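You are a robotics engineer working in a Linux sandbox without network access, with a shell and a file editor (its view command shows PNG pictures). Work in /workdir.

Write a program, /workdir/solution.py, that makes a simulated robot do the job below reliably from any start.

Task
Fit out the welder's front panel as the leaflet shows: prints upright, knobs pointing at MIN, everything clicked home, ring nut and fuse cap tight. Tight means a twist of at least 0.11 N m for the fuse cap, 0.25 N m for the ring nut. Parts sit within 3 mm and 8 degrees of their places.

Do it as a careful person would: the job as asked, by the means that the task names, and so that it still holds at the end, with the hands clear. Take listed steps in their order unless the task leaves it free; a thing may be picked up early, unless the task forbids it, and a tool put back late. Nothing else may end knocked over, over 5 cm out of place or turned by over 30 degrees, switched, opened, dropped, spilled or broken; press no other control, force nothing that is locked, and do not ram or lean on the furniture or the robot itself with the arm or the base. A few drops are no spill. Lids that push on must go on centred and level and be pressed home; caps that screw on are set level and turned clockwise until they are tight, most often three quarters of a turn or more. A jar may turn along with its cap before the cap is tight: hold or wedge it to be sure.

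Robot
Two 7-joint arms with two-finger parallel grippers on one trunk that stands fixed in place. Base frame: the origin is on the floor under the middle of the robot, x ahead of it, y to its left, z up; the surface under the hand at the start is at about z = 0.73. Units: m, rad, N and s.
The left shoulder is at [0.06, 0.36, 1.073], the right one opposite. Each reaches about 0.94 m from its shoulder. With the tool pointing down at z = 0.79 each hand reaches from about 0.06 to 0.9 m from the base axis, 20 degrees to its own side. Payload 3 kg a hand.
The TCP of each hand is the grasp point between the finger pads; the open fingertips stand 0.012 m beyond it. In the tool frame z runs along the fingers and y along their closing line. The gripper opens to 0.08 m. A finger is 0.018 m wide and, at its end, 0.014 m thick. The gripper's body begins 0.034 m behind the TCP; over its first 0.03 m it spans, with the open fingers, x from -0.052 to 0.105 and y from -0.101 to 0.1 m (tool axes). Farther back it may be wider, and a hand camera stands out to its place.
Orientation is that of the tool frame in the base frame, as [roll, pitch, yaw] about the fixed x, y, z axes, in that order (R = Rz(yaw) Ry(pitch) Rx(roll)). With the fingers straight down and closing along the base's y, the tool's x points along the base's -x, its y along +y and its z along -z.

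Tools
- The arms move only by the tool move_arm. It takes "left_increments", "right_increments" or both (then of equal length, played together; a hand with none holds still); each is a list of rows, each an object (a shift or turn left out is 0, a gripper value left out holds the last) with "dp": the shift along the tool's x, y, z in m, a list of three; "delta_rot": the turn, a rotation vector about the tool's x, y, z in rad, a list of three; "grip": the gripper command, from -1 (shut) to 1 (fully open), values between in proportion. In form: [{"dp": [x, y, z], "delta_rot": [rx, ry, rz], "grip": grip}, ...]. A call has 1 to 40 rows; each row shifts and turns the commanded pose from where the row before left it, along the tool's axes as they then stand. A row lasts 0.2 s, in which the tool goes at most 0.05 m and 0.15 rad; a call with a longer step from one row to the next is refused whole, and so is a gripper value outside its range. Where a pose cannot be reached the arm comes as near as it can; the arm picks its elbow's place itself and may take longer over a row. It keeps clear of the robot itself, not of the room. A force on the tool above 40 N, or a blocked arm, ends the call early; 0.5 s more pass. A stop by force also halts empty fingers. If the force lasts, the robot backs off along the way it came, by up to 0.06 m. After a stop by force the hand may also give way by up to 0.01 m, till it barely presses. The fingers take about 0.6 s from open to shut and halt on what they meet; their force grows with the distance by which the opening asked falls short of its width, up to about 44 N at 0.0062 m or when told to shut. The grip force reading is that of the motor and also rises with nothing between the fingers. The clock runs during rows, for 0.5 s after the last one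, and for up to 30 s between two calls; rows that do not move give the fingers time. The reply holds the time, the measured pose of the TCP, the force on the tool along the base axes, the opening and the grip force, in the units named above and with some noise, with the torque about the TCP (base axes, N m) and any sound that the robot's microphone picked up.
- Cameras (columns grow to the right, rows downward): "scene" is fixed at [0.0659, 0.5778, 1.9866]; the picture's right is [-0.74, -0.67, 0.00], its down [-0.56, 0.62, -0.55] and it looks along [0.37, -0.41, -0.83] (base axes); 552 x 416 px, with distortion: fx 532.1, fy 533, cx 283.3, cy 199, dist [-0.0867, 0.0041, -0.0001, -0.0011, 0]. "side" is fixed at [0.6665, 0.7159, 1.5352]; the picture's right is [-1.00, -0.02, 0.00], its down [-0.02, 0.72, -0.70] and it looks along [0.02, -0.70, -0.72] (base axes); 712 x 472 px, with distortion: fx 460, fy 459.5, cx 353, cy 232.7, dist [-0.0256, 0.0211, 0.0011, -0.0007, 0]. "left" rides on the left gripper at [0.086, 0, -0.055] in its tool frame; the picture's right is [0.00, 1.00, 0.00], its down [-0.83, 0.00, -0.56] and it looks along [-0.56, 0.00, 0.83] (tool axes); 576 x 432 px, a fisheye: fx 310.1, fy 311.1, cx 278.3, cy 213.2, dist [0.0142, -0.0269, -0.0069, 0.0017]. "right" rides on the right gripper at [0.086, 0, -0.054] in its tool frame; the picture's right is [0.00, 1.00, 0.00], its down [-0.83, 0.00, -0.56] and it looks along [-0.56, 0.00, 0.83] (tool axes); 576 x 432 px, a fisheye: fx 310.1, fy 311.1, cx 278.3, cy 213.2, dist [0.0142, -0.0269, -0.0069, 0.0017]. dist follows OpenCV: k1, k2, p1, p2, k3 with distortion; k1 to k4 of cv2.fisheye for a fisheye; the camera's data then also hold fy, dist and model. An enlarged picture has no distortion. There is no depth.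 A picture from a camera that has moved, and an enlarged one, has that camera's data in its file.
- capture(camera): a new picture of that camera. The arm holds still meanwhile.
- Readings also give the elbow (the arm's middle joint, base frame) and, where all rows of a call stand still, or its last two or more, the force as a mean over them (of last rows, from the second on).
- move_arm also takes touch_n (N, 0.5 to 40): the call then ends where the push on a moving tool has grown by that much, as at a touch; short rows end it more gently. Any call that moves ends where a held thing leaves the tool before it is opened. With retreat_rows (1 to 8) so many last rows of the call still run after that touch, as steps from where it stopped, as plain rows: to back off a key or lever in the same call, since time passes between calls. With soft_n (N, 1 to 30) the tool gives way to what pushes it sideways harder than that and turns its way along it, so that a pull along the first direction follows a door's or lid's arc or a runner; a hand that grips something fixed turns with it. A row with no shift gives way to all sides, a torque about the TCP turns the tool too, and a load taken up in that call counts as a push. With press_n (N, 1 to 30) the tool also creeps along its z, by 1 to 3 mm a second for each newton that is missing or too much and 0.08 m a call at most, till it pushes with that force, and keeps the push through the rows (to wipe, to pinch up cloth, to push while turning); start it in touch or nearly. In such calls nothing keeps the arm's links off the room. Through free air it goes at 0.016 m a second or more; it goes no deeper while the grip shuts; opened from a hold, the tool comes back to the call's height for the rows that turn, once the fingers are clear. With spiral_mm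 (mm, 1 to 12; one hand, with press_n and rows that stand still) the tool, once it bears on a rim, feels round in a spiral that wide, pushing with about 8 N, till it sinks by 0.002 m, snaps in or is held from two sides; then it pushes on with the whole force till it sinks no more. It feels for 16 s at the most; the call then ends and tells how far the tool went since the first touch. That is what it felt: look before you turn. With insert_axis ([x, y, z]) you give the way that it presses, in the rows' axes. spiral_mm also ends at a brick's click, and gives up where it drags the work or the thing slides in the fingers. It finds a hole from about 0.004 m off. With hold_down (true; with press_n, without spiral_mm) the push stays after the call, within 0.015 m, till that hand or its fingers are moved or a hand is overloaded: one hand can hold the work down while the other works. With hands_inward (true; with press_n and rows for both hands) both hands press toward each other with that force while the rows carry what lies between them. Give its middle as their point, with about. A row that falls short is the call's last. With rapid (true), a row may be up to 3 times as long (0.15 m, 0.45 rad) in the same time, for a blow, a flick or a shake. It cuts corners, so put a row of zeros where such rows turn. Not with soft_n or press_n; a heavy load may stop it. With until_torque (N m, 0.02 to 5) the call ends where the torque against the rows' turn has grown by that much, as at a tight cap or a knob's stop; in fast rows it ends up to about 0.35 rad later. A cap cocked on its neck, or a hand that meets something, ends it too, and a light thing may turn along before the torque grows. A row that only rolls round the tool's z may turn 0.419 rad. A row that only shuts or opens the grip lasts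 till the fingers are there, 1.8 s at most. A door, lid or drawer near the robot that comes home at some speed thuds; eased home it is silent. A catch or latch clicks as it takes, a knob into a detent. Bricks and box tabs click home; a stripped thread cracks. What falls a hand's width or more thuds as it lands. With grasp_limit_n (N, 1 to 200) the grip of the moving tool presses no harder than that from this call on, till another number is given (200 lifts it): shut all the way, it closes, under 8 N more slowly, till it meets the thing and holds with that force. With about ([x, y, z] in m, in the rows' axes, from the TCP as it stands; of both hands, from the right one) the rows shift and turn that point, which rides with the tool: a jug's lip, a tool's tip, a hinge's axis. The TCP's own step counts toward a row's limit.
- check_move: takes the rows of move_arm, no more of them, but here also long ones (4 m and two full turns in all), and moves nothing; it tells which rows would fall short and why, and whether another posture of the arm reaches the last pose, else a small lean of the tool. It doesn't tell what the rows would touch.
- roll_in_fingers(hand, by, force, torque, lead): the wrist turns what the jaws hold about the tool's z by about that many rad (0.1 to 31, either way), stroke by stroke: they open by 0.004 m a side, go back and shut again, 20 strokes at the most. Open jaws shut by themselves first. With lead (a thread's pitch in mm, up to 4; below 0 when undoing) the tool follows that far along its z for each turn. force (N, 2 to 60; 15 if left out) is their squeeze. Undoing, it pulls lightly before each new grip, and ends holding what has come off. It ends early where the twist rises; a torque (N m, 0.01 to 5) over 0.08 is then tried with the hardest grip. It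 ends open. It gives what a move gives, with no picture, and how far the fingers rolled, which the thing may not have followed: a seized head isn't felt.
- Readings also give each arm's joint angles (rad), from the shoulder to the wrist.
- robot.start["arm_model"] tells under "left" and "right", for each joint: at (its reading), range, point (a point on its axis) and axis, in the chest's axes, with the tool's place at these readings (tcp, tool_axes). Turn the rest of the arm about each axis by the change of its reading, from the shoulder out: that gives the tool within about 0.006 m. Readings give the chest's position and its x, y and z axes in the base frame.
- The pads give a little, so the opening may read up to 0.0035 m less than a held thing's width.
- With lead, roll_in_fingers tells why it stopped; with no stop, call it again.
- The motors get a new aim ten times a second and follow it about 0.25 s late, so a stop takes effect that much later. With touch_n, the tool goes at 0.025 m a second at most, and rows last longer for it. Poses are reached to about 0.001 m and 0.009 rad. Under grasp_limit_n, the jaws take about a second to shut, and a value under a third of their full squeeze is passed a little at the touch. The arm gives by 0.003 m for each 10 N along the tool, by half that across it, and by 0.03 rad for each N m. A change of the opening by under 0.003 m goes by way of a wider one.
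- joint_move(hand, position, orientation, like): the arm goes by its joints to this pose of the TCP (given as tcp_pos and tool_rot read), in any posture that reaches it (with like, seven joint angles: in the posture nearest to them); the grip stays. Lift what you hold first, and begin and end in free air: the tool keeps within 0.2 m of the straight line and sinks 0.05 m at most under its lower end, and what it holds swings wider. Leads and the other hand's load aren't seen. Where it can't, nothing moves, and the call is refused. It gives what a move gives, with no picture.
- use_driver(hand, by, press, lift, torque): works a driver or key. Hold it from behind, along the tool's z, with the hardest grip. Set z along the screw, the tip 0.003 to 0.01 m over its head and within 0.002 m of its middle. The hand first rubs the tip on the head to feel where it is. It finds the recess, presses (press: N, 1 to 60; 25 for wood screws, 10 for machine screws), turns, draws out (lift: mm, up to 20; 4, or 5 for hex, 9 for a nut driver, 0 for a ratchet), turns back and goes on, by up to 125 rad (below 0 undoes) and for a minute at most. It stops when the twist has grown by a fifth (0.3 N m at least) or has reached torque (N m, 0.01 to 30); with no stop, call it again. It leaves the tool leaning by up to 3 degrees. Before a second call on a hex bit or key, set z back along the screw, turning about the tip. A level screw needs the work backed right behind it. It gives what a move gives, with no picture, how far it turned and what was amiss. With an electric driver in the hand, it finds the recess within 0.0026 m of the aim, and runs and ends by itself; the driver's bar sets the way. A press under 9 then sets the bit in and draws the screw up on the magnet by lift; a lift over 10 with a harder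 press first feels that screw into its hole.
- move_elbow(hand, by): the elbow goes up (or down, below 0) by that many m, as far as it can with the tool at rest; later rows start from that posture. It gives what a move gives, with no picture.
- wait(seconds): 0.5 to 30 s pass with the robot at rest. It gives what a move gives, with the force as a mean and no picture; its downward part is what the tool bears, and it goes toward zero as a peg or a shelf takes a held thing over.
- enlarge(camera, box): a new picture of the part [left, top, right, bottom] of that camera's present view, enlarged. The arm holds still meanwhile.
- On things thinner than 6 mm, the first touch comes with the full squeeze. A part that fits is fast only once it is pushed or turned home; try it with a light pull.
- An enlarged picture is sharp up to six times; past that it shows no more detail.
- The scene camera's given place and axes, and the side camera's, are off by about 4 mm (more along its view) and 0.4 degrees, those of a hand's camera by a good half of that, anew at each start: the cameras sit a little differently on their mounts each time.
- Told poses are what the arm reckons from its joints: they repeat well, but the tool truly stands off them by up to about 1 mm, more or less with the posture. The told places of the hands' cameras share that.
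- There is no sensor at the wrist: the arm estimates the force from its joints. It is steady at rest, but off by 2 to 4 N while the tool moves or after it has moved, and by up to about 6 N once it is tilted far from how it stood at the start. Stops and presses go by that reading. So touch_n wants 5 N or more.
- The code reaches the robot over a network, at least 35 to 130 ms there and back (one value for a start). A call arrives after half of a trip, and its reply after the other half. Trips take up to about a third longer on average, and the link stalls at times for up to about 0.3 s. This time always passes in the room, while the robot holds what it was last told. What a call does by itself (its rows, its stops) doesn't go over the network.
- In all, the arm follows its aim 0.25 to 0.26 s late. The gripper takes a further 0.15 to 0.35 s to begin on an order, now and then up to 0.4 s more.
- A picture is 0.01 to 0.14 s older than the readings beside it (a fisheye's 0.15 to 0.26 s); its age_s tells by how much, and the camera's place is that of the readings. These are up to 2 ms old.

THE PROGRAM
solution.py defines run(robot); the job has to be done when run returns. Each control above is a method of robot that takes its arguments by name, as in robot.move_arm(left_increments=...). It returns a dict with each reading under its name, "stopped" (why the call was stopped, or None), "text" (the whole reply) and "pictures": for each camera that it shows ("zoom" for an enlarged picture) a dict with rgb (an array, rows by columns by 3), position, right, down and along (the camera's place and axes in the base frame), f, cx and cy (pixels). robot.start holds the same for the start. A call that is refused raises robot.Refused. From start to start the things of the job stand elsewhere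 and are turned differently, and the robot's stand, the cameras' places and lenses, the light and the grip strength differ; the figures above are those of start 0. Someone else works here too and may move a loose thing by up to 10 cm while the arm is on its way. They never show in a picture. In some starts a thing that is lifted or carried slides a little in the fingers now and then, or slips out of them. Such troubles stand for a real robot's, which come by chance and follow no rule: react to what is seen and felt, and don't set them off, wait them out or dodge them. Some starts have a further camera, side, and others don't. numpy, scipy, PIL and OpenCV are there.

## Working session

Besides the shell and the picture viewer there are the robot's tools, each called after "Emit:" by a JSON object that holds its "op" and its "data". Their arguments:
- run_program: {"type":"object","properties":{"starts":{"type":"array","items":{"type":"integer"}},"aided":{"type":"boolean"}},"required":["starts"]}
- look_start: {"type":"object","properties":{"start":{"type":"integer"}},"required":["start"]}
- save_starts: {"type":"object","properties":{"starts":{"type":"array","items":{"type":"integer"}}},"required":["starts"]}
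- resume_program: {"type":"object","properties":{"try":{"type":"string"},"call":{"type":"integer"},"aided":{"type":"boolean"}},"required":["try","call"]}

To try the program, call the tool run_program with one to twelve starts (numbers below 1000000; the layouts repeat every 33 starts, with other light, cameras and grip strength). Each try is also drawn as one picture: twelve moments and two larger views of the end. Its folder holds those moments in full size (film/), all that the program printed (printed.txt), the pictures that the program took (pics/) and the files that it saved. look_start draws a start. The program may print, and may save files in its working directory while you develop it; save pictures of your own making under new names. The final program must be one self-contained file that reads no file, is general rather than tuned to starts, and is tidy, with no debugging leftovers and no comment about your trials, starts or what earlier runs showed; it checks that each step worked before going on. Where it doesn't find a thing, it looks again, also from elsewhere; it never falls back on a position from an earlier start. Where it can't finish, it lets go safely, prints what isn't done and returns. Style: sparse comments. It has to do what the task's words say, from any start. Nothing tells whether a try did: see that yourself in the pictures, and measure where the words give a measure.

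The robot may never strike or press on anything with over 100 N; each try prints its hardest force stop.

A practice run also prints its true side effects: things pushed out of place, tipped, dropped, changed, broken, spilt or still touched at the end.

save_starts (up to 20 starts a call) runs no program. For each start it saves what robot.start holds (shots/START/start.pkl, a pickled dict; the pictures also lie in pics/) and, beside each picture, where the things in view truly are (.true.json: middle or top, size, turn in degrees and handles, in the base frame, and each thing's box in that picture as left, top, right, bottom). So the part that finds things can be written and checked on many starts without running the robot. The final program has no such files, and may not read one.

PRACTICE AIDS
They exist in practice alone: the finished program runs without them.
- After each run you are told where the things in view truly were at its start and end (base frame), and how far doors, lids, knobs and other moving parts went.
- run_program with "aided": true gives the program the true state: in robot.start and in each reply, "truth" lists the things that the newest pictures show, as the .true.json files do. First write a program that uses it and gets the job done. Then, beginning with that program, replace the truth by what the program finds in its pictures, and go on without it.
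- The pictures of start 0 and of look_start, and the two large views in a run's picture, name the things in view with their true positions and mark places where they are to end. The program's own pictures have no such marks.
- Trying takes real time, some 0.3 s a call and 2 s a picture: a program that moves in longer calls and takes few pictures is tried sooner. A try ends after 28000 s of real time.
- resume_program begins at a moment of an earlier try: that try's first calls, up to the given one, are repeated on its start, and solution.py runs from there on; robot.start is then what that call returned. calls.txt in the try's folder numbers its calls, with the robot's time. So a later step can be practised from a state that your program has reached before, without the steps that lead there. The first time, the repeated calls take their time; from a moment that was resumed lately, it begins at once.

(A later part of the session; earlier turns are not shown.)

```bash
cd /workdir; cat src/f_plan.py | sed -n 60,135p; cat src/f_plan.py | sed -n 175,375p
```

```text
    """How awkward each tool pose is for the arm.

    It is infinite out of reach, too near the shoulder, past the last joint's stop and where the wrist would flip."""
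    arm = Posture(name, poses)
    margins = np.array([arm.spare / 0.02, arm.unfolded / 0.1, (arm.bend - 0.1) / 0.35])
    cost = (1, 3, 3) @ np.clip(1 - margins, 0, 1) ** 2 + (arm.roll / (140 * DEG)) ** 6 + arm.swivel ** 2
    possible = (margins > 0).all(0) & (np.abs(arm.roll) < 155 * DEG) & (np.abs(arm.yaw) < 165 * DEG)
    return np.where(possible, cost, np.inf)


class Room:
    """Where a hand fits, among the bench's things and the given parts."""

    def __init__(self, bench, parts):
        self.bench, self.heights, self.widened = bench, np.maximum(bench.floor, heights_of(parts)), {}

    def over(self, points, margin):
        """The least height of each set of points over what is under them or within the margin."""
        if margin not in self.widened:
            self.widened[margin] = cv2.dilate(self.heights, disc_kernel(2 * margin))
        return (points[..., 2] - self.bench.height(points, self.widened[margin])).min(-1)

    def clearance(self, name, poses, openings, margin, berth):
        axes, places = poses[:, :3, :3].transpose(0, 2, 1), poses[:, None, :3, 3]
        aside = axes[:, None, 1] * np.reshape(openings, (-1, 1, 1)) / 2
        fingers = np.concatenate([FINGER @ axes + aside, FINGER * (1, -1, 1) @ axes - aside], 1) + places
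        arm = Posture(name, poses)
        links = np.hstack([arm.wrist[:, None] + JOINT_BALL, arm.elbow[:, None] + 1.3 * JOINT_BALL])
        return np.min([self.over(fingers, margin), self.over(BODY @ axes + places, berth) - berth / 2,
                       self.over(links, berth + 0.01) - berth / 2], 0)

    def fit(self, name, poses, widths, lift):
        """For each tool pose its cost (infinite where it will not do) and the opening there is room for."""
        effort, widths = strain(name, poses), np.broadcast_to(widths, len(poses))
        costs, openings = np.full(len(poses), np.inf), np.zeros(len(poses))
        left = np.flatnonzero(np.isfinite(effort))
        for gap, margin, berth, cost in FITS:
            if len(left):
                left = left[self.clearance(name, poses[left], widths[left] + 2 * gap, margin, berth) > lift]
                costs[left], openings[left] = effort[left] + cost, widths[left] + 2 * gap
        return costs, openings

    def free_spots(self, count):
        """Clear places on the mat that both hands reach easily."""
        points = BENCH.points(TABLE_Z)
        bare = np.uint8((self.heights < TABLE_Z + 2 * MM) & self.bench.inside)
        worth = np.minimum(cv2.distanceTransform(bare, cv2.DIST_L2, 5) * BENCH.cell, 0.09)
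        worth -= 0.15 * np.linalg.norm(points[..., :2] - (0.45, 0), axis=-1) + (points[..., 0] < 0.37)
        spots = []
        for _ in range(count):
            spots.append(points[np.unravel_index(worth.argmax(), worth.shape)][:2])
            worth[np.linalg.norm(points[..., :2] - spots[-1], axis=-1) < 0.07] = -2
        return spots


# ---------------------------------------------------------------- holds

class Plan:
    """One arm takes a part with a hold (the tool's pose in the part's frame) and sets it down at goal."""

    def __init__(self, cost, hand, hold, width, opening, goal=None, release=None, final=False):
        self.cost, self.hand, self.hold, self.width, self.opening = cost, hand, hold, width, opening
        self.grip, self.goal, self.release, self.final = hold, goal, release, final


def azimuths(shape):
    return np.arange(0, 360, 90 if shape.square else 10) * DEG


def width_profile(shape, azimuth):
    """Heights along the shape, and its width at each between fingers that come from that side."""
    levels = np.arange(0.25 * MM, shape.hull[:, 2].max(), 0.5 * MM)
    widths = np.zeros(len(levels))
    for body in shape.bodies:
        inside = (levels > body[:, 2].min()) & (levels < body[:, 2].max())
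        widths[inside] = np.maximum(widths[inside], np.ptp(body @ yawed(azimuth)[:, 1]))
        rotation = turn([0, pitch, 0]) @ DOWN @ yawed(flip)
        pad = PAD @ rotation.T
        hold = frame((-2.4 * MM, 0, 27 * MM) - pad[pad[:, 0].argmin()] * (1, 0, 1), rotation)
        short = max(22 * MM - apply(hold, PAD)[:, 2].min(), 0)
        goals = np.array([raised(part.target(panels[hand]), short) @ frame(rotation=yawed(a)) for a in azimuths(FUSE)])
        taking, openings = room.fit(hand, np.array([lying @ hold]), 6 * MM, -2 * MM)
        setting, releases = room.fit(hand, goals @ hold, 6 * MM, -2 * MM)
        best = setting.argmin()
        if np.isfinite(taking[0] + setting[best]):
            plan = Plan(taking[0] + setting[best], hand, hold, 6 * MM, openings[0], goals[best], releases[best], True)
            plan.grip = inverse(part.pose) @ lying @ hold
            plans.append(plan)
    return plans


def side_grips(shape, azimuth):
    """Holds from that side across the shape's axis, in a frame turned that way: pose, width and cost."""
    levels, widths = width_profile(shape, azimuth)
    lengths = width_profile(shape, azimuth + 90 * DEG)[1] if shape.square else np.full(len(levels), MM)
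    columns, rows = np.nonzero(np.abs(np.arange(-24, 25, 2) * MM)[:, None] < lengths / 2)
    touchable = np.column_stack([(columns - 12) * 2 * MM, 0 * rows, levels[rows]])
    reach = math.ceil(lengths.max() / (8 * MM)) + 1
    places = corners(np.arange(-reach, reach + 1) * 4 * MM, (0,), np.arange(-0.008, levels[-1] + 0.01, 0.002))
    hull, heights = shape.hull @ yawed(azimuth), levels - places[:, 2:]
    for pitch in np.arange(-180, 180, 5) * DEG:
        rotation = turn([0, pitch, 0]) @ DOWN
        extent = corners((-9, 9), (0,), (-20, 12)) @ rotation[2] * MM
        width = (widths * ((heights > extent.min() - 1.5 * MM) & (heights < extent.max() + 1.5 * MM))).max(1)
        x, _, z = np.moveaxis((touchable - places[:, None]) @ rotation, -1, 0)
        held = (np.abs(x) < 7 * MM) & (np.abs(z - 2 * MM) < 8 * MM) & (widths[rows] > width[:, None] - 0.8 * MM)
        contact = held.sum(1) / (4 if shape.square else 1)
        deep = (hull @ rotation[:, 2]).min() - places @ rotation[:, 2] < -30 * MM
        for i in np.flatnonzero((contact >= 5) & ~deep):
            off_pad = np.hypot(x[i, held[i]].mean(), z[i, held[i]].mean() - 3 * MM) / (7 * MM)
            off_axis = touchable[held[i], 0].mean() / (10 * MM)
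            yield frame(places[i], rotation), width[i], 12 / contact[i] + off_pad ** 2 + off_axis ** 2


def side_tilt(shape, azimuth):
    """The tilt (about the y of a frame turned by azimuth) at which the shape rests on its side."""
    hull, tilts = shape.hull @ yawed(azimuth), np.arange(70, 111) * DEG
    return tilts[((shape.middle - hull) @ [np.sin(tilts), 0 * tilts, np.cos(tilts)]).max(0).argmin()]


def ways_down(shape, azimuth, standing):
    """Such tilts from which the shape settles upright, or else on its side; each with its cost."""
    if standing:
        hull = shape.hull @ yawed(azimuth)
        tipping = math.atan2(hull[hull[:, 2] < 0.1 * MM, 0].max(), 1.25 * shape.middle[2])
        return [(tilt, 3 * (tilt / tipping) ** 2 + abs(tilt)) for tilt in np.arange(-35, 36, 5) * DEG
                if abs(tilt) < 0.6 * tipping]
    rest = side_tilt(shape, azimuth)
    return [(side * (rest + off), 12 + 8 * abs(off)) for side in (-1, 1) for off in np.arange(-10, 16, 5) * DEG]


def best_tilt(shape, azimuth, hold, ways):
    """The cheapest of the ways down that keeps the hand off the table, and its cost."""
    tilts, costs = np.array(ways).T
    ups = np.array([np.sin(tilts), 0 * tilts, np.cos(tilts)])
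    spare = (apply(hold, HAND_CORNERS) @ ups).min(0) - (shape.hull @ yawed(azimuth) @ ups).min(0)
    lean = np.arccos(np.clip(-hold[:3, 2] @ ups, -1, 1))
    costs = np.where(spare > 2 * MM, costs + (lean / (45 * DEG)) ** 2 + np.clip(1 - spare / (6 * MM), 0, 1), np.inf)
    return tilts[costs.argmin()], costs.min()


@functools.cache
def carrying_holds(shape, standing):
    """Holds in which the shape can be set down: poses, widths, costs and its rotations when down."""
    holds = []
    for azimuth in azimuths(shape):
        if shape.square or not azimuth:
            ways = ways_down(shape, azimuth, standing)
            grips = [(*grip, *best_tilt(shape, azimuth, grip[0], ways)) for grip in side_grips(shape, azimuth)]
        turned = frame(rotation=yawed(azimuth))
        holds += [(turned @ pose, width, cost + extra, turn([0, -tilt, 0]) @ yawed(-azimuth))
                  for pose, width, cost, tilt, extra in grips if extra < np.inf]
    return [np.array(column) for column in zip(*holds)]


def lean_costs(poses):
    """What it costs to take a part with the tool in each of these poses; infinite if it leans too far."""
    down, slope = -poses[:, 2, 2], poses[:, 2, 1]
    costs = (np.arccos(np.clip(down, -1, 1)) / (45 * DEG)) ** 2 + (slope / 0.2) ** 2
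    return np.where((down > 0.49) & (np.abs(slope) < 0.45), costs, np.inf)


def regrip_costs(shape, goals, room):
    """How hard it will be to stand up a part that lies at each of the goals, which differ only in place and yaw."""
    holds, widths, costs, _ = carrying_holds(shape, True)
    poses, efforts = goals[0] @ holds, [np.full(len(goals), 15.0)]
    spare = (poses[:, 2, :3] @ HAND_CORNERS.T).min(1) + poses[:, 2, 3] - TABLE_Z
    costs = np.where(spare > 1.5 * MM, costs + lean_costs(poses) - np.minimum(spare / (2 * MM), 3), np.inf)
    while len(efforts) < 10 and np.isfinite(costs.min()):
        i = costs.argmin()
        efforts += [room.fit(hand, goals @ holds[i], widths[i], MM)[0] for hand in HANDS]
        costs[(holds[:, :3, :3] * holds[i, :3, :3]).sum((1, 2)) > 2.9] = np.inf
    return np.min(efforts, 0)


def places_on_mat(shape, rotation, spots):
    return np.array([resting(shape, yawed(yaw * DEG) @ rotation, spot, TABLE_Z)
                     for spot in spots for yaw in range(0, 360, 15)])


def set_down(plan, shape, rotation, room, spots):
    """Completes the plan with a place on the mat; returns whether there is one."""
    goals = places_on_mat(shape, rotation, spots)
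    costs, releases = room.fit(plan.hand, goals @ plan.hold, np.ptp(shape.hull @ plan.hold[:3, 1]), MM)
    costs += np.repeat(np.arange(len(spots)), 24) * 0.5
    if abs(rotation[2, 2]) < 0.7:
        sinking = side_tilt(shape, math.atan2(rotation[2, 1], rotation[2, 0])) - tilt_of(rotation)
        settled = turn(unit(np.cross((0, 0, 1), rotation[:, 2])) * sinking) @ rotation
        lying = places_on_mat(shape, settled, spots)
        costs += ndimage.uniform_filter1d(regrip_costs(shape, lying, room).reshape(-1, 24), 3, mode="wrap").ravel()
    best = costs.argmin()
    plan.goal, plan.release, plan.cost = goals[best], releases[best], plan.cost + costs[best]
    return np.isfinite(costs[best])


def staging_plans(part, room, standing, skews=(0,), count=5):
    """Ways to bring a part to a free place on the mat, upright or else on its side.

    skews: angles by which the fingers may meet a flat-sided part, which then turns between them."""
    holds, widths, costs, rotations = carrying_holds(part.shape, standing)
    costs = costs + lean_costs(part.pose @ holds)
    usable = np.flatnonzero(np.isfinite(costs))
    source = np.tile(usable, len(skews))
    grips = holds[source]
    grips[:, :3, :3] = np.concatenate([yawed(skew * DEG) @ holds[usable, :3, :3] for skew in skews])
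    costs = costs[source] + (np.repeat(skews, len(usable)) / 13) ** 2
    poses, spots, plans = part.pose @ grips, room.free_spots(2 if standing else 3), []
    for hand in HANDS:
        rough = costs + strain(hand, poses)
        order, found = rough.argsort()[:np.isfinite(rough).sum()], []
        for chunk in np.split(order, range(250, len(order), 250))[:120 * bool(len(order))]:
            if len(found) > count and min(found)[0] < rough[chunk[0]] + 1:
                break
            across = ((part.shape.hull - grips[chunk, None, :3, 3]) * grips[chunk, None, :3, 1]).sum(-1)
            taking, openings = room.fit(hand, poses[chunk], np.minimum(2 * np.abs(across).max(1), 0.068), MM)
            found += [entry for entry in zip(costs[chunk] + taking, chunk, openings) if entry[0] < np.inf]
        taken = []
        for cost, i, opening in sorted(found):
            if len(taken) < count and all(np.trace(grips[i][:3, :3].T @ other) < 2.93 for other in taken):
                taken.append(grips[i][:3, :3])
                plan = Plan(cost + 2, hand, holds[source[i]], widths[source[i]], opening)
                plan.grip = grips[i]
                plans += [plan] if set_down(plan, part.shape, rotations[source[i]], room, spots) else []
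    return plans


def pinching_plans(part, room, count=3):
    """Ways to lift a part out of a tight place just as it lies, and to set it down in the open."""
    hull, yaws = apply(part.pose, part.shape.hull) - part.middle, np.arange(0, 360, 10) * DEG
    spans = np.array([np.ptp(hull @ yawed(yaw)[:, 1]) for yaw in yaws])
    skews = (spans - ndimage.minimum_filter1d(spans, 5, mode="wrap")) / (2 * MM)
    plans, base = [], 13 if tilt_of(part.pose) < 115 * DEG else 22
    for hand in HANDS:
        outward, options = unit((part.middle - SHOULDER[hand]) * (1, 1, 0)), []
        leans = [np.cross(outward, (0, 0, out)) + side * outward
                 for out in (0, 15, -15, 22, 30) for side in (0, -12, 12)]
        for (yaw, skew), lean in itertools.product(zip(yaws, skews), leans):
            rotation = turn(lean * DEG) @ yawed(yaw) @ DOWN
            across = hull @ rotation[:, 1]
            cost = base + skew + lean @ lean / 400 + (rotation[2, 1] / 0.2) ** 2
            for aside, depth in itertools.product((0, -5, 5), (8, 5, 2)):
                place = part.middle + rotation @ (aside * MM, (across.max() + across.min()) / 2, (depth - 12) * MM)
                options.append((frame(place, rotation), np.ptp(across), cost + abs(aside) / 2 + 12 / depth))
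        poses, widths, costs = (np.array(column) for column in zip(*options))
        taking, openings = room.fit(hand, poses, widths, 0.5 * MM)
        costs += taking
        for _ in range(count):
            i = costs.argmin()
            plan = Plan(costs[i], hand, inverse(part.pose) @ poses[i], widths[i], openings[i])
            if np.isfinite(plan.cost) and set_down(plan, part.shape, part.pose[:3, :3], room, room.free_spots(3)):
                plans.append(plan)
            costs[poses[:, :3, 1] @ poses[i, :3, 1] > 0.95] = np.inf
    return plans


def plans_for(part, room, panels, failures=()):
    """Yields ways to bring the part to its place, or nearer to that, the best first.

    failures: the hands and tool poses with which taking it has not worked."""
    tilt, movable, plans = tilt_of(part.pose), part.shape is not FUSE, []
    kinds = [(0, tilt < (0.01 if movable else 45 * DEG), lambda: mounting_plans(part, room, panels)),
             (0, tilt > 20 * DEG and not movable, lambda: fuse_plans(part, room, panels)),
             (3.5, movable, lambda: staging_plans(part, room, True)),
             (9, part.shape.square, lambda: staging_plans(part, room, True, (-30, -20, -10, 10, 20, 30))),
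             (14, movable and tilt > 40 * DEG, lambda: staging_plans(part, room, False)),
             (14, movable or tilt > 45 * DEG, lambda: pinching_plans(part, room))]
    for least, possible, more in kinds:
        while plans and plans[0].cost < least:
            yield plans.pop(0)
        for plan in more() if possible else []:
            grip = part.pose @ plan.grip
            plan.cost += 6 * sum(hand == plan.hand and np.abs((grip - pose) * (1, 1, 1, 20)).max() < 0.3
                                 for hand, pose in failures)
            plan.cost += 30 * (part.just_moved and not plan.final and abs(tilt_of(plan.goal) - tilt) < 30 * DEG)
            plans.append(plan)
        plans.sort(key=lambda plan: plan.cost)
    yield from plans
```

```bash
cd /workdir; cat src/b_view.py; sed -n 215,380p src/d_parts.py
```

```text
# ---------------------------------------------------------------- pictures

MAT_HUES = np.array([-0.34, -0.07])
MAT, BOARD, PANEL_FACE = np.array([[0, 0, 0], [0.55, 0.32, 0], [-0.1, 0.18, 0.33]])


def tones_of(rgb):
    """Brightness, redness and blueness on a log scale."""
    logs = np.log(cv2.GaussianBlur(rgb.astype(np.float32), (0, 0), 0.7) + 10)
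    return cv2.transform(logs, np.array([[1 / 3, 1 / 3, 1 / 3], [1, -1, 0], [0, -1, 1]]))


def likeness(tones, tone, spread):
    return np.exp(-((tones[..., 1] - tone[1]) ** 2 + (tones[..., 2] - tone[2]) ** 2) / spread ** 2)


def corners(x, y, z):
    return np.array([[a, b, c] for a in x for b in y for c in z], float)


def finger_blocks(opening):
    """Convex pieces of the two fingers, as corner points in the tool frame."""
    blocks = []
    for side in (-1, 1):
        def level(z, half_width, inner, outer):
            return corners((-half_width, half_width), side * (opening / 2 / MM + np.array([inner, outer])), (z,))
        blocks.append(np.vstack([level(12, 9, 0, 12), level(-7, 9.5, 0, 17)]) * MM)
        blocks.append(np.vstack([level(-5, 10, 3, 17), level(-24, 11, 5, 27), level(-36, 11, -2, 28)]) * MM)
    return blocks


class View:
    """One picture with the place of its camera."""

    def __init__(self, picture, arm):
        self.arm, self.tool, self.opening = arm, arm.pose, arm.opening
        self.rgb = np.ascontiguousarray(picture["rgb"], np.uint8)
        self.told = camera_frame(picture)
        self.focal = np.array([picture["f"], picture.get("fy", picture["f"])])
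        self.centre = np.array([picture["cx"], picture["cy"]]) - 0.4
        self.fisheye = picture["dist"] if picture.get("model") == "fisheye" else None
        self.place(arm.correction)
        self.valid = self.unobstructed()
        self.balance, self.earlier = self.mat_tone(), None

    def place(self, correction):
        self.pose = self.told @ frame(correction[:3], turn(correction[3:]))
        self.position = self.pose[:3, 3]

    def project(self, points):
        local = (np.asarray(points) - self.position) @ self.pose[:3, :3]
        return lens_pixels(local, self.focal, self.centre, self.fisheye)

    def rays(self, pixels):
        flat = (np.asarray(pixels, float) - self.centre) / self.focal
        depth = np.ones(flat.shape[:-1] + (1,))
        if self.fisheye is not None:
            seen = angle = np.linalg.norm(flat, axis=-1, keepdims=True) + 1e-9
            for _ in range(5):
                angle = seen / fisheye_stretch(angle, self.fisheye)
            flat, depth = flat / seen * np.sin(angle), np.cos(angle)
        return np.concatenate([flat, depth], -1) @ self.pose[:3, :3].T

    def on_level(self, pixels, z):
        rays = self.rays(pixels)
        return self.position + rays * ((z - self.position[2]) / np.minimum(rays[..., 2:], -1e-3))

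    def unobstructed(self):
        height, width = self.rgb.shape[:2]
        valid = np.ones((height, width), np.uint8)
        if self.fisheye is not None:
            rows, columns = np.ogrid[:height, :width]
            valid[np.hypot(columns - self.centre[0], rows - self.centre[1]) > 305] = 0
        palm = [corners((0.01, 0.028), (y, y + 0.02), (-0.05, -0.034)) for y in np.arange(-0.1, 0.09, 0.02)]
        for block in finger_blocks(self.opening) + palm:
            pixels = np.clip(self.project(apply(self.tool, block)), -3000, 3000)
            cv2.fillConvexPoly(valid, cv2.convexHull(pixels.astype(np.int32)), 0)
        margin = 2 * int(self.focal[0] * 0.012) + 1
        return cv2.erode(valid, np.ones((margin, margin), np.uint8)) if self.fisheye is not None else valid

    @property
    @functools.lru_cache(maxsize=6)
    def tones(self):
        """Brightness and two hues, relative to the bench mat."""
        return tones_of(self.rgb) - self.balance

    def mat_tone(self):
        sample = tones_of(self.rgb)[::3, ::3][self.valid[::3, ::3] > 0]
        if self.fisheye is not None:
            mat = np.linalg.norm(sample[:, 1:] - MAT_HUES, axis=1) < 0.18
            if mat.mean() > 0.2:
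                self.arm.mat_tones.append(np.median(sample[mat], 0))
        usual, *hues = np.median(self.arm.mat_tones or [np.r_[np.median(sample[:, 0]), MAT_HUES]], 0)
        levels = [sample[np.linalg.norm(sample[:, 1:] - hues - tone[1:], axis=1) < 0.06, 0] - tone[0]
                  for tone in (MAT, BOARD, PANEL_FACE)]
        levels = np.concatenate(levels)
        level = np.clip(np.median(levels) if len(levels) > 0.05 * len(sample) else usual, usual - 0.25, usual + 0.4)
        return np.float32([level, *hues])

    def changes(self):
        """What looks different from an earlier view from the same place, if there is one."""
        if self.earlier is None:
            return np.zeros(self.valid.shape, np.float32)
        points = self.on_level(np.dstack(np.indices(self.valid.shape)[::-1]), TABLE_Z + 0.03)
        before, seen = self.earlier.resample(self.earlier.tones, points)
        low, high = (limit(before, np.ones((3, 3), np.uint8)) for limit in (cv2.erode, cv2.dilate))
        excess = np.maximum(low - self.tones, self.tones - high) / np.float32([0.3, 0.14, 0.14])
        return np.clip(2 * excess.max(2) - 0.6, 0, 1) * seen

    def resample(self, image, points):
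        """The image's values at a grid of points, and where they are in view."""
        pixels = self.project(points).astype(np.float32)
        values = cv2.remap(image, pixels[..., 0], pixels[..., 1], cv2.INTER_LINEAR)
        return values, cv2.remap(self.valid, pixels[..., 0], pixels[..., 1], cv2.INTER_NEAREST) > 0


def fisheye_stretch(angle, k):
    square = angle * angle
    return 1 + square * (k[0] + square * (k[1] + square * (k[2] + square * k[3])))


def lens_pixels(local, focal, centre, fisheye):
    if fisheye is None:
        return centre + focal * local[..., :2] / np.maximum(local[..., 2:], 1e-3)
    radius = np.linalg.norm(local[..., :2], axis=-1, keepdims=True) + 1e-9
    angle = np.minimum(np.arctan2(radius, local[..., 2:]), 1.3)
    return centre + focal * local[..., :2] / radius * angle * fisheye_stretch(angle, fisheye)


class Grid:
    """A level raster over the table: rows run along x, columns along y."""

    def __init__(self, x, y, cell):
        self.origin, self.cell = np.array([x[0], y[0]]), cell
        self.shape = round((x[1] - x[0]) / cell), round((y[1] - y[0]) / cell)

    def points(self, z):
        rows, columns = np.indices(self.shape)
        return self.at(np.stack([rows, columns], -1), z)

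    def at(self, cells, z):
        xy = self.origin + np.asarray(cells) * self.cell
        return np.concatenate([xy, np.full(xy.shape[:-1] + (1,), z)], -1)

    def cells(self, points):
        return (np.asarray(points)[..., :2] - self.origin) / self.cell

    def fill(self, image, points, value):
        outline = cv2.convexHull(np.round(self.cells(points)[:, ::-1] * 16).astype(np.int32))
        cv2.fillConvexPoly(image, outline, value, shift=4)
    counts[:-2] += 0.25 * counts[2:]
    counts[:-4] += 0.10 * counts[4:]
    density = ndimage.gaussian_filter(counts, 0.9, truncate=3) / (counts.sum() + 1) / np.prod(step)
    return density.ravel()[index].astype(np.float32)


def glints(tones, cell):
    """Small spots that are bluer or brighter than what is round them, as bare metal is."""
    shine = cv2.GaussianBlur(tones[..., 2] / 0.025 + tones[..., 0] / 0.25, (0, 0), 0.7 * MM / cell)
    return cv2.morphologyEx(shine, cv2.MORPH_TOPHAT, disc_kernel(11 * MM, cell)) - 1


def edge_field(image, blur, floor):
    """The edges' directions as the cosine and sine of twice their angle, whatever their contrast."""
    dy, dx = np.gradient(cv2.GaussianBlur(image, (0, 0), blur), axis=(0, 1))
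    xx, yy, xy = (np.atleast_3d(product).sum(2) for product in (dx * dx, dy * dy, dx * dy))
    return np.dstack([xx - yy, 2 * xy]) / (cv2.GaussianBlur(xx + yy, (0, 0), 3 * blur) + floor ** 2)[..., None]


class Patch:
    """What one view shows round a place, laid on a plane through it, as evidence for each material."""

    def __init__(self, view, plane, reach, cell, bench=None):
        self.cell, self.half, self.local = cell, round(reach / cell), inverse(plane)
        self.eye, self.camera = view.position, apply(self.local, view.position)
        offsets = (np.indices((2 * self.half + 1,) * 2)[::-1] - self.half) * cell
        points = apply(plane, np.dstack([*offsets, 0 * offsets[0]]))
        shrink = cell * view.focal[0] / np.linalg.norm(self.camera)
        tones = cv2.GaussianBlur(view.tones, (0, 0), 0.4 * shrink) if shrink > 1.5 else view.tones
        self.tones, self.seen = view.resample(tones, points)
        self.surround = surround_density(self.tones, self.seen & (np.hypot(*offsets) > 0.8 * reach))
        if bench is not None:
            rays = self.eye - points
            share = ((plane[:3, 3] - points) * rays).sum(-1) / np.square(rays).sum(-1)
            self.seen &= bench.in_sight(points + rays * share[..., None], self.eye)
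        self.maps, self.stacked, self.stack = {}, None, None
        self.on_panel = bench is not None and bench.height(plane[:3, 3], bench.jig)

    def edges(self):
        field = edge_field(self.tones, max(0.4 * MM / self.cell, 0.7), 0.02 * self.cell / MM)
        seen = cv2.erode(np.uint8(self.seen), np.ones((7, 7), np.uint8))
        return np.float32(field * seen[..., None] * 0.3 * self.cell / MM)

    def outline(self, shape, labels):
        """The drawn shape's edges and the box round them, where colours alone do not tell it from the ground."""
        x, y, width, height = cv2.boundingRect(labels[3:-3, 3:-3])
        if not (width and (self.on_panel or shape is FUSE)):
            return None, None
        box = slice(y, y + height + 6), slice(x, x + width + 6)
        return edge_field(np.float32(labels[box]), 0.7, 0.05), box

    def evidence(self, material):
        if material not in self.maps:
            if material == "ink":
                level = self.tones[..., 0]
                value = np.clip((level - cv2.GaussianBlur(level, (0, 0), 1.2 * MM / self.cell)) * 40, -2, 6)
            elif material == "edge":
                level = cv2.GaussianBlur(self.tones[..., 0], (0, 0), 0.5 * MM / self.cell)
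                value = np.clip(np.hypot(*np.gradient(level)) * 30 * MM / self.cell - 1.5, -2, 5)
            elif material == "cream":
                value = 2 * likeness(self.tones, (0, 0.33, 0), 0.25) - 1.7
            elif material == "glint":
                value = np.clip(glints(self.tones, self.cell) - 0.5, -0.5, 2)
            elif material in ("gap", "gleam"):
                # A hole is darker than the board round it, and bright metal is bluer.
                board = self.tones[self.seen & (likeness(self.tones, BOARD, 0.1) > 0.5)]
                level, _, blue = np.moveaxis(self.tones - (np.median(board, 0) if len(board) else BOARD), -1, 0)
                value = np.clip(-level / 0.07 - 2.5 if material == "gap" else
                                np.minimum(blue / 0.022 - 2.5, level / 0.1 + 4), -2, 2)
            else:
                look = "unlike panel" if self.on_panel and material in ("black", "gloss") else material
                ratio = (material_density(self.tones, look) + 0.05) / (self.surround + 0.1)
                value = np.clip(np.log(ratio), -2, 2)
            self.maps[material] = (value * self.seen * (self.cell / MM) ** 2 / 2).astype(np.float32)
        return self.maps[material]

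    def render(self, shape, pose):
        points = apply(self.local @ pose, shape.points)
        stretch = self.camera[2] / np.maximum(self.camera[2] - points[:, 2:], 0.01)
        pixels = (self.camera[:2] + (points[:, :2] - self.camera[:2]) * stretch) / self.cell + self.half
        labels = np.zeros(self.seen.shape, np.uint8)
        shape.draw(labels, pixels, (self.eye - pose[:3, 3]) @ pose[:3, :3])
        return labels

    def score(self, shape, pose):
        """The area (mm2) that agrees with the shape, less the area that disagrees."""
        if shape is not self.stacked:
            maps = [self.evidence(name) for name in shape.materials]
            self.stacked, self.stack = shape, np.concatenate([0 * maps[0], *maps]).ravel()
        labels = self.render(shape, pose)
        inside, (outline, box) = np.flatnonzero(labels), self.outline(shape, labels)
        score = self.stack[labels.ravel()[inside] * np.intp(labels.size) + inside].sum()
        return float(score + (np.vdot(outline, self.edges[box]) if box else 0))

    def area(self, shape, pose):
        return np.count_nonzero(self.render(shape, pose) * self.seen) * (self.cell / MM) ** 2

    def bare(self, shape, pose):
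        """The share of the shape's outline in which the mat or a board shows."""
        tones = self.tones[(self.render(shape, pose) > 0) & self.seen]
        ground = np.maximum(likeness(tones, MAT, 0.09), likeness(tones, BOARD, 0.05) * (tones[:, 0] > 0))
        return np.count_nonzero(ground > 0.5) / max(len(tones), 100 * (MM / self.cell) ** 2)

    def scores_around(self, shape, pose, span):
        """The score for every shift along the plane by up to span cells."""
        labels = self.render(shape, pose)[span:-span, span:-span]
        scores = np.zeros((2 * span + 1,) * 2, np.float32)
        for label, name in enumerate(shape.materials, 1):
            mask = np.uint8(labels == label)
            x, y, width, height = cv2.boundingRect(mask)
            if width and name != "ink":
                window = self.evidence(name)[y:y + height + 2 * span, x:x + width + 2 * span]
                scores += cv2.matchTemplate(window, np.float32(mask[y:y + height, x:x + width]), cv2.TM_CCORR)
        outline, box = self.outline(shape, labels)
        if box:
            window = self.edges[tuple(slice(side.start, side.stop + 2 * span) for side in box)]
            scores += cv2.matchTemplate(window, outline, cv2.TM_CCORR)
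        return scores

    def ink_score(self, shape, pose):
        """The score and the area of the shape's print, which may be shifted a little."""
        span = round(1.4 * MM / self.cell)
        mask = np.uint8(self.render(shape, pose) == shape.materials.index("ink") + 1)[span:-span, span:-span]
        x, y, width, height = cv2.boundingRect(mask)
        if not width:
            return 0, 0
        window = self.evidence("ink")[y:y + height + 2 * span, x:x + width + 2 * span]
        scores = cv2.matchTemplate(window, np.float32(mask[y:y + height, x:x + width]), cv2.TM_CCORR)
        return scores.max(), np.count_nonzero(mask * self.seen[span:-span, span:-span]) * (self.cell / MM) ** 2

    def colour_score(self, shape, pose):
        """The score and the area of the shape's most telling material alone."""
        mask = self.render(shape, pose) == shape.materials.index(shape.colour) + 1
        return self.evidence(shape.colour)[mask].sum(), np.count_nonzero(mask & self.seen) * (self.cell / MM) ** 2


def total_score(patches, shape, pose):
    return sum(patch.score(shape, pose) for patch in patches) / len(patches)


def agreement(patches, shape, pose):
    """From -1 to 1: how well the pictures bear the pose out."""
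    area = sum(patch.area(shape, pose) for patch in patches) / len(patches)
    return total_score(patches, shape, pose) / max(area, 20)


def nudged(shape, pose, change):
    """The pose shifted by change[:3] and turned by change[3:] about the shape's middle."""
    middle = apply(pose, shape.middle)
    rotation = turn(change[3:]) @ pose[:3, :3]
    return frame(middle + change[:3] - rotation @ shape.middle, rotation)


def refine(patches, shape, pose, freedoms, steps, penalty=lambda pose: 0.0):
    """Climbs to the best pose along the freedoms (rows of shift and turn), with ever smaller steps."""
    freedoms = np.array(freedoms, float) * ([1] * 3 + [1.5 / shape.radius] * 3)

    def cost(x):
        trial = nudged(shape, pose, x @ freedoms)
        return penalty(trial) - total_score(patches, shape, trial)

    for step in steps:
        simplex = np.vstack([np.zeros(len(freedoms)), np.eye(len(freedoms)) * step])
        options = {"initial_simplex": simplex - simplex.mean(0), "xatol": step / 12, "fatol": 1e9, "maxfev": 220}
        result = minimize(cost, simplex[0], method="Nelder-Mead", options=options)
```

```bash
cd /workdir; cat dev/off.py; cat dev/rec.py; cat dev/x3.py; cat dev/ed.py
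```

```text
import sys,glob,json,pickle,os
import numpy as np,cv2
cv2.setNumThreads(1)
sys.path.insert(0,'/workdir/dev')
from sheet import sheet
for f in sorted(glob.glob('/workdir/src/*.py')): exec(compile(open(f).read(),f,'exec'))
exec(open('/workdir/dev/spy.py').read()); print=_print
np.set_printoptions(precision=3,suppress=True,linewidth=170)
def loadpic(f):
    c=json.load(open(f[:-4]+'.json')); c['rgb']=cv2.imread(f)[:,:,::-1].copy(); return c
def files(run): return sorted(glob.glob(f'/workdir/runs/{run}/pics/*.png'),key=lambda f:int(f.split('/')[-1].split('_')[0]))
MOUNT=frame([0.086,0,-0.0545],np.array([[0,1,0],[-0.8277,0,-0.5612],[-0.5612,0,0.8277]]).T)
class Fake:
    def __init__(s,name): s.name=name; s.correction=np.zeros(6); s.opening=.08; s.mat_tones=[]
def survey(start):
    run=f'011_start{start}'; log=pickle.load(open(f'/workdir/runs/{run}/log.pkl','rb'))
    fs=[f for f in files(run) if not f.split('/')[-1].startswith('000')]
    V=[];truth={}; arms={h:Fake(h) for h in HANDS}
    for f,r in zip(fs,log):
        h=f.split('_')[-1][:-4]; a=arms[h]
        p=loadpic(f); a.pose=camera_frame(p)@inverse(MOUNT)
        V.append(View(p,a)); truth.update({t['name']:t for t in r['truth']})
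    return V,truth
STARTS=[33,35,37,38,39,50,51,52,53,57,59,60]
def save(im,f='a.png'): cv2.imwrite('/workdir/view/'+f,np.ascontiguousarray(im[...,::-1]) if im.ndim==3 else im)
def up(im): return np.ascontiguousarray(im[::-1,::-1])
def tile(ims,cols):
    h=max(i.shape[0] for i in ims); w=max(i.shape[1] for i in ims); out=[]
    for i in ims:
        if i.ndim==2: i=np.dstack([i]*3)
        c=np.zeros((h,w,3),np.uint8); c[:i.shape[0],:i.shape[1]]=i; out.append(c)
    while len(out)%cols: out.append(np.zeros((h,w,3),np.uint8))
    return np.vstack([np.hstack(out[i:i+cols]) for i in range(0,len(out),cols)])
HE0={'right':np.array([1.65,-3.15,-0.39,-1.61,1.36,-2.65])/1000,'left':np.array([1.12,-0.52,-5.34,-2.14,-1.06,0.71])/1000}
def mkview(f,h,opening=.08,he=None,hues=None):
    a=Fake(h); p=loadpic(f); a.pose=camera_frame(p)@inverse(MOUNT); a.opening=opening
    if he is not None: a.correction=he
    if hues is not None: a.mat_hues=list(hues)
    return View(p,a)
def overlay(v,shape,pose,size=300,rad=None,g=.7):
    c=apply(pose,shape.middle); d=v.position-c; d/=np.linalg.norm(d); x=np.cross(v.pose[:3,1],d); x/=np.linalg.norm(x)
    plane=frame(c,np.column_stack([x,np.cross(d,x),d])); rad=rad or shape.radius*1.35
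    p=Patch(v,plane,rad,rad*2/size); off=(np.indices(p.seen.shape)[::-1]-p.half)*p.cell
    im,ok=v.resample(v.rgb,apply(plane,np.dstack([*off,0*off[0]]))); im=(255*(im/255.)**g).astype(np.uint8); im[~ok,0]=np.minimum(im[~ok,0].astype(int)+40,255)
    L=p.render(shape,pose); e=(L!=np.roll(L,1,0))|(L!=np.roll(L,1,1)); im[e]=(255,0,255); return im[:size,:size][:,::-1].copy()
def label(im,t,y=14): im=np.ascontiguousarray(im); cv2.putText(im,t,(3,y),0,.45,(255,255,0),1,cv2.LINE_AA); return im
PARTS={p.name:p for p in leaflet_steps()}; PARTS['panel fuse']=PARTS['fuse']
def truepose(t): return frame([*t['centre'][:2],t['foot_top_z'][0]],yawed(t['yaw']*DEG))
class Run:
    def __init__(s,run):
        s.dir=glob.glob(f'/workdir/runs/{run}*')[0]; d=pickle.load(open(s.dir+'/data.pkl','rb')); s.__dict__.update(d)
        fs=[f for f in files(s.dir.split('/')[-1]) if not f.split('/')[-1].startswith('000')]
        assert len(fs)==len(s.pics),(len(fs),len(s.pics))
        s.by={p['n']:dict(p,file=f) for p,f in zip(s.pics,fs)}
        s.B=Bench.__new__(Bench); s.B.pose=s.panel; s.B.taken=np.zeros(BENCH.shape,bool); s.B.__dict__.update(d['bench'])
    def view(s,n):
        p=s.by[n]; a=Fake(p['hand']); a.pose=p['pose']; a.opening=p['opening']; a.correction=p['correction']; a.mat_tones=list(p['tones']) if 'tones' in p else [np.r_[4.45,p['hues']]]*9
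        return View(loadpic(p['file']),a)
    def before(s,n,k): return [m for m in s.by if m<=n][-k:]
    def im(s,n,size=380,g=.7): return label(cv2.resize((255*(cv2.imread(s.by[n]['file'])[...,::-1]/255.)**g).astype(np.uint8),(size,size),interpolation=cv2.INTER_AREA),str(n))
# rec.py half: replays the searches and inspections that follow drops on the panel
exec(open('/workdir/dev/off.py').read())
import re
ds=[d for d in sorted(glob.glob('/workdir/runs/'+(sys.argv[2] if len(sys.argv)>2 else '02[57]')+'*')) if os.path.exists(d+'/data.pkl')]
for d in ds[int(sys.argv[1])::2]:
    R=Run(d.split('/')[-1]); L=open(d+'/log.txt').read().splitlines(); mounted=[]; first=None
    for i,l in enumerate(L):
        m=re.match(r'#(\d+) mounted (.*)',l)
        if m: mounted.append(m[2])
        m=re.match(r'#(\d+) !! the (.*) slipped',l)
        if not m or m[2]=='fuse': continue
        n=int(m[1]); name=m[2]; ts=[p['truth'][name] for p in R.pics if p['n']>n and name in p['truth']]
        if not ts or not R.B.height(np.array(ts[0]['centre']),R.B.panel): continue
        if first is None:
            ns=[]
            for k in R.by:
                if R.by[k]['kind']!='capture': break
                ns.append(k)
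            first=[R.view(k) for k in ns]
            for v,k in zip(first,ns): v.place(R.pics[-1]['correction'] if R.pics[-1]['hand']==v.arm.name else [p for p in R.pics if p['hand']==v.arm.name][-1]['correction'])
            B=Bench(first,R.panel)
        parts=leaflet_steps(); part=next(p for p in parts if p.name==name); part.troubles=1
        for p in parts:
            if p.name in mounted: p.mounted=True; p.pose=raised(p.target(R.panel),-p.thread[1]*MM if p.thread else 0)
        B.fix(parts); TRUTH.clear(); TRUTH[name]=t=ts[0]; c=np.array(t['centre']); out=[]; done=set()
        for x in L[i+1:]:
            if x.endswith('mounted '+name) or ' grip ' in x or 'not done' in x: break
            m=re.match(r'#(\d+) (search|inspect .*? (left|right) (\d))',x)
            if not m: continue
            k=int(m[1])
            if m[2]=='search':
                ns=[]
                for q in R.before(k,30)[::-1]:
                    if R.by[q]['kind']!='capture' or q<n or ns and len(ns)>=4 and 'S4' not in done: break
                    ns.append(q)
                kind='S4' if len(ns)<=4 else 'SW'
                if kind in done: continue
                done.add(kind); V=[R.view(q) for q in ns[::-1]]
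                if kind=='SW':
                    for v in V:
                        e=min(first,key=lambda f:np.linalg.norm(f.position-v.position))
                        if np.linalg.norm(e.position-v.position)<.01: v.earlier=e
                G=guess_places([part],V,B,B.jig)
                G=sorted([g for g in G if plausible(g,B) and g.agreement>.15],key=lambda g:-g.worth)
            else:
                V=[R.view(q) for q in R.before(k,int(m[4]))]; kind='I'
                if 'I' in done or np.abs(V[0].project(c)/V[0].rgb.shape[1::-1]-.5).max()>.25: continue
                done.add('I'); G=sorted([g for g in close_guesses([part],V,c[:2]+(.002,-.002),B,{}) if plausible(g,B)],key=lambda g:-g.worth)
            ok=G and np.linalg.norm(G[0].middle-c)<(.004 if kind=='I' else .012) and (kind!='I' or abs(tilt_of(G[0].pose)/DEG-t['tilt'])<12)
            out.append(f"{kind} {'ok' if ok else 'BAD'} "+(describe(G[0]) if G else '-')+('' if ok or len(G)<2 else ' ; '+describe(G[1])))
        print(d[-12:],n,name,'T',t['tilt'],' | '.join(out),flush=True)

exec(open('/workdir/dev/x0.py').read()) if 0 else None
class Arm(Arm):
    def __init__(self, robot, name):
        self.robot, self.name, self.heard = robot, name, ''
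        self.reply = robot.move_arm(**{name + '_increments': [{}]})
def run(robot):
    a = Arm(robot, 'left')
    def st(t): _print(t, np.round(a.pose[:3, 3], 4), a.reply['left_force'], round(a.opening, 4), a.reply.get('fingers rolled'), round(a.reply['clock']), a.reply['stopped'], a.reply.get('heard'))
    def yaw():
        r = robot.capture(camera='left'); _print([(t['name'], t['yaw'], t['centre']) for t in r['truth'] if t['name'] in ('torch connector', 'ring nut')])
    st('start'); seat = frame((0.6514, -0.1017, 0.7991), a.pose[:3, :3])
    above = raised(seat, 0.0197)
    a.ease(above); a.settle(above); st('above')
    a.send([{}] * 10, press_n=12); st('press'); yaw()
    a.open(a.opening + 6 * MM); a.settle(seat); st('centred')
    for _ in range(2): a.roll(12, 2, torque=0.35); st('roll')
    yaw()
    for k in range(4):
        r = a.roll(-12, -2); st('undo'); _print(r['text'][:300].replace('\n', ' | ')); yaw()
        a.shut(200); ok = a.ease(raised(a.pose, 0.02), 15); st('lift')
        if ok: break
    yaw()
A,B,C,D,E_,F,G=['/workdir/src/'+x for x in 'a_core.py b_view.py c_bench.py d_parts.py e_find.py f_plan.py g_job.py'.split()]
def sub(f,a,b):
    s=open(f).read(); assert s.count(a)==1,(f,a,s.count(a)); open(f,'w').write(s.replace(a,b))
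def between(f,a,b,new):
    "replace from the start of a up to (not including) b"
    s=open(f).read(); assert s.count(a)==1,(f,a,s.count(a)); i=s.index(a); j=s.index(b,i+len(a)) if b else len(s); open(f,'w').write(s[:i]+new+s[j:])
```

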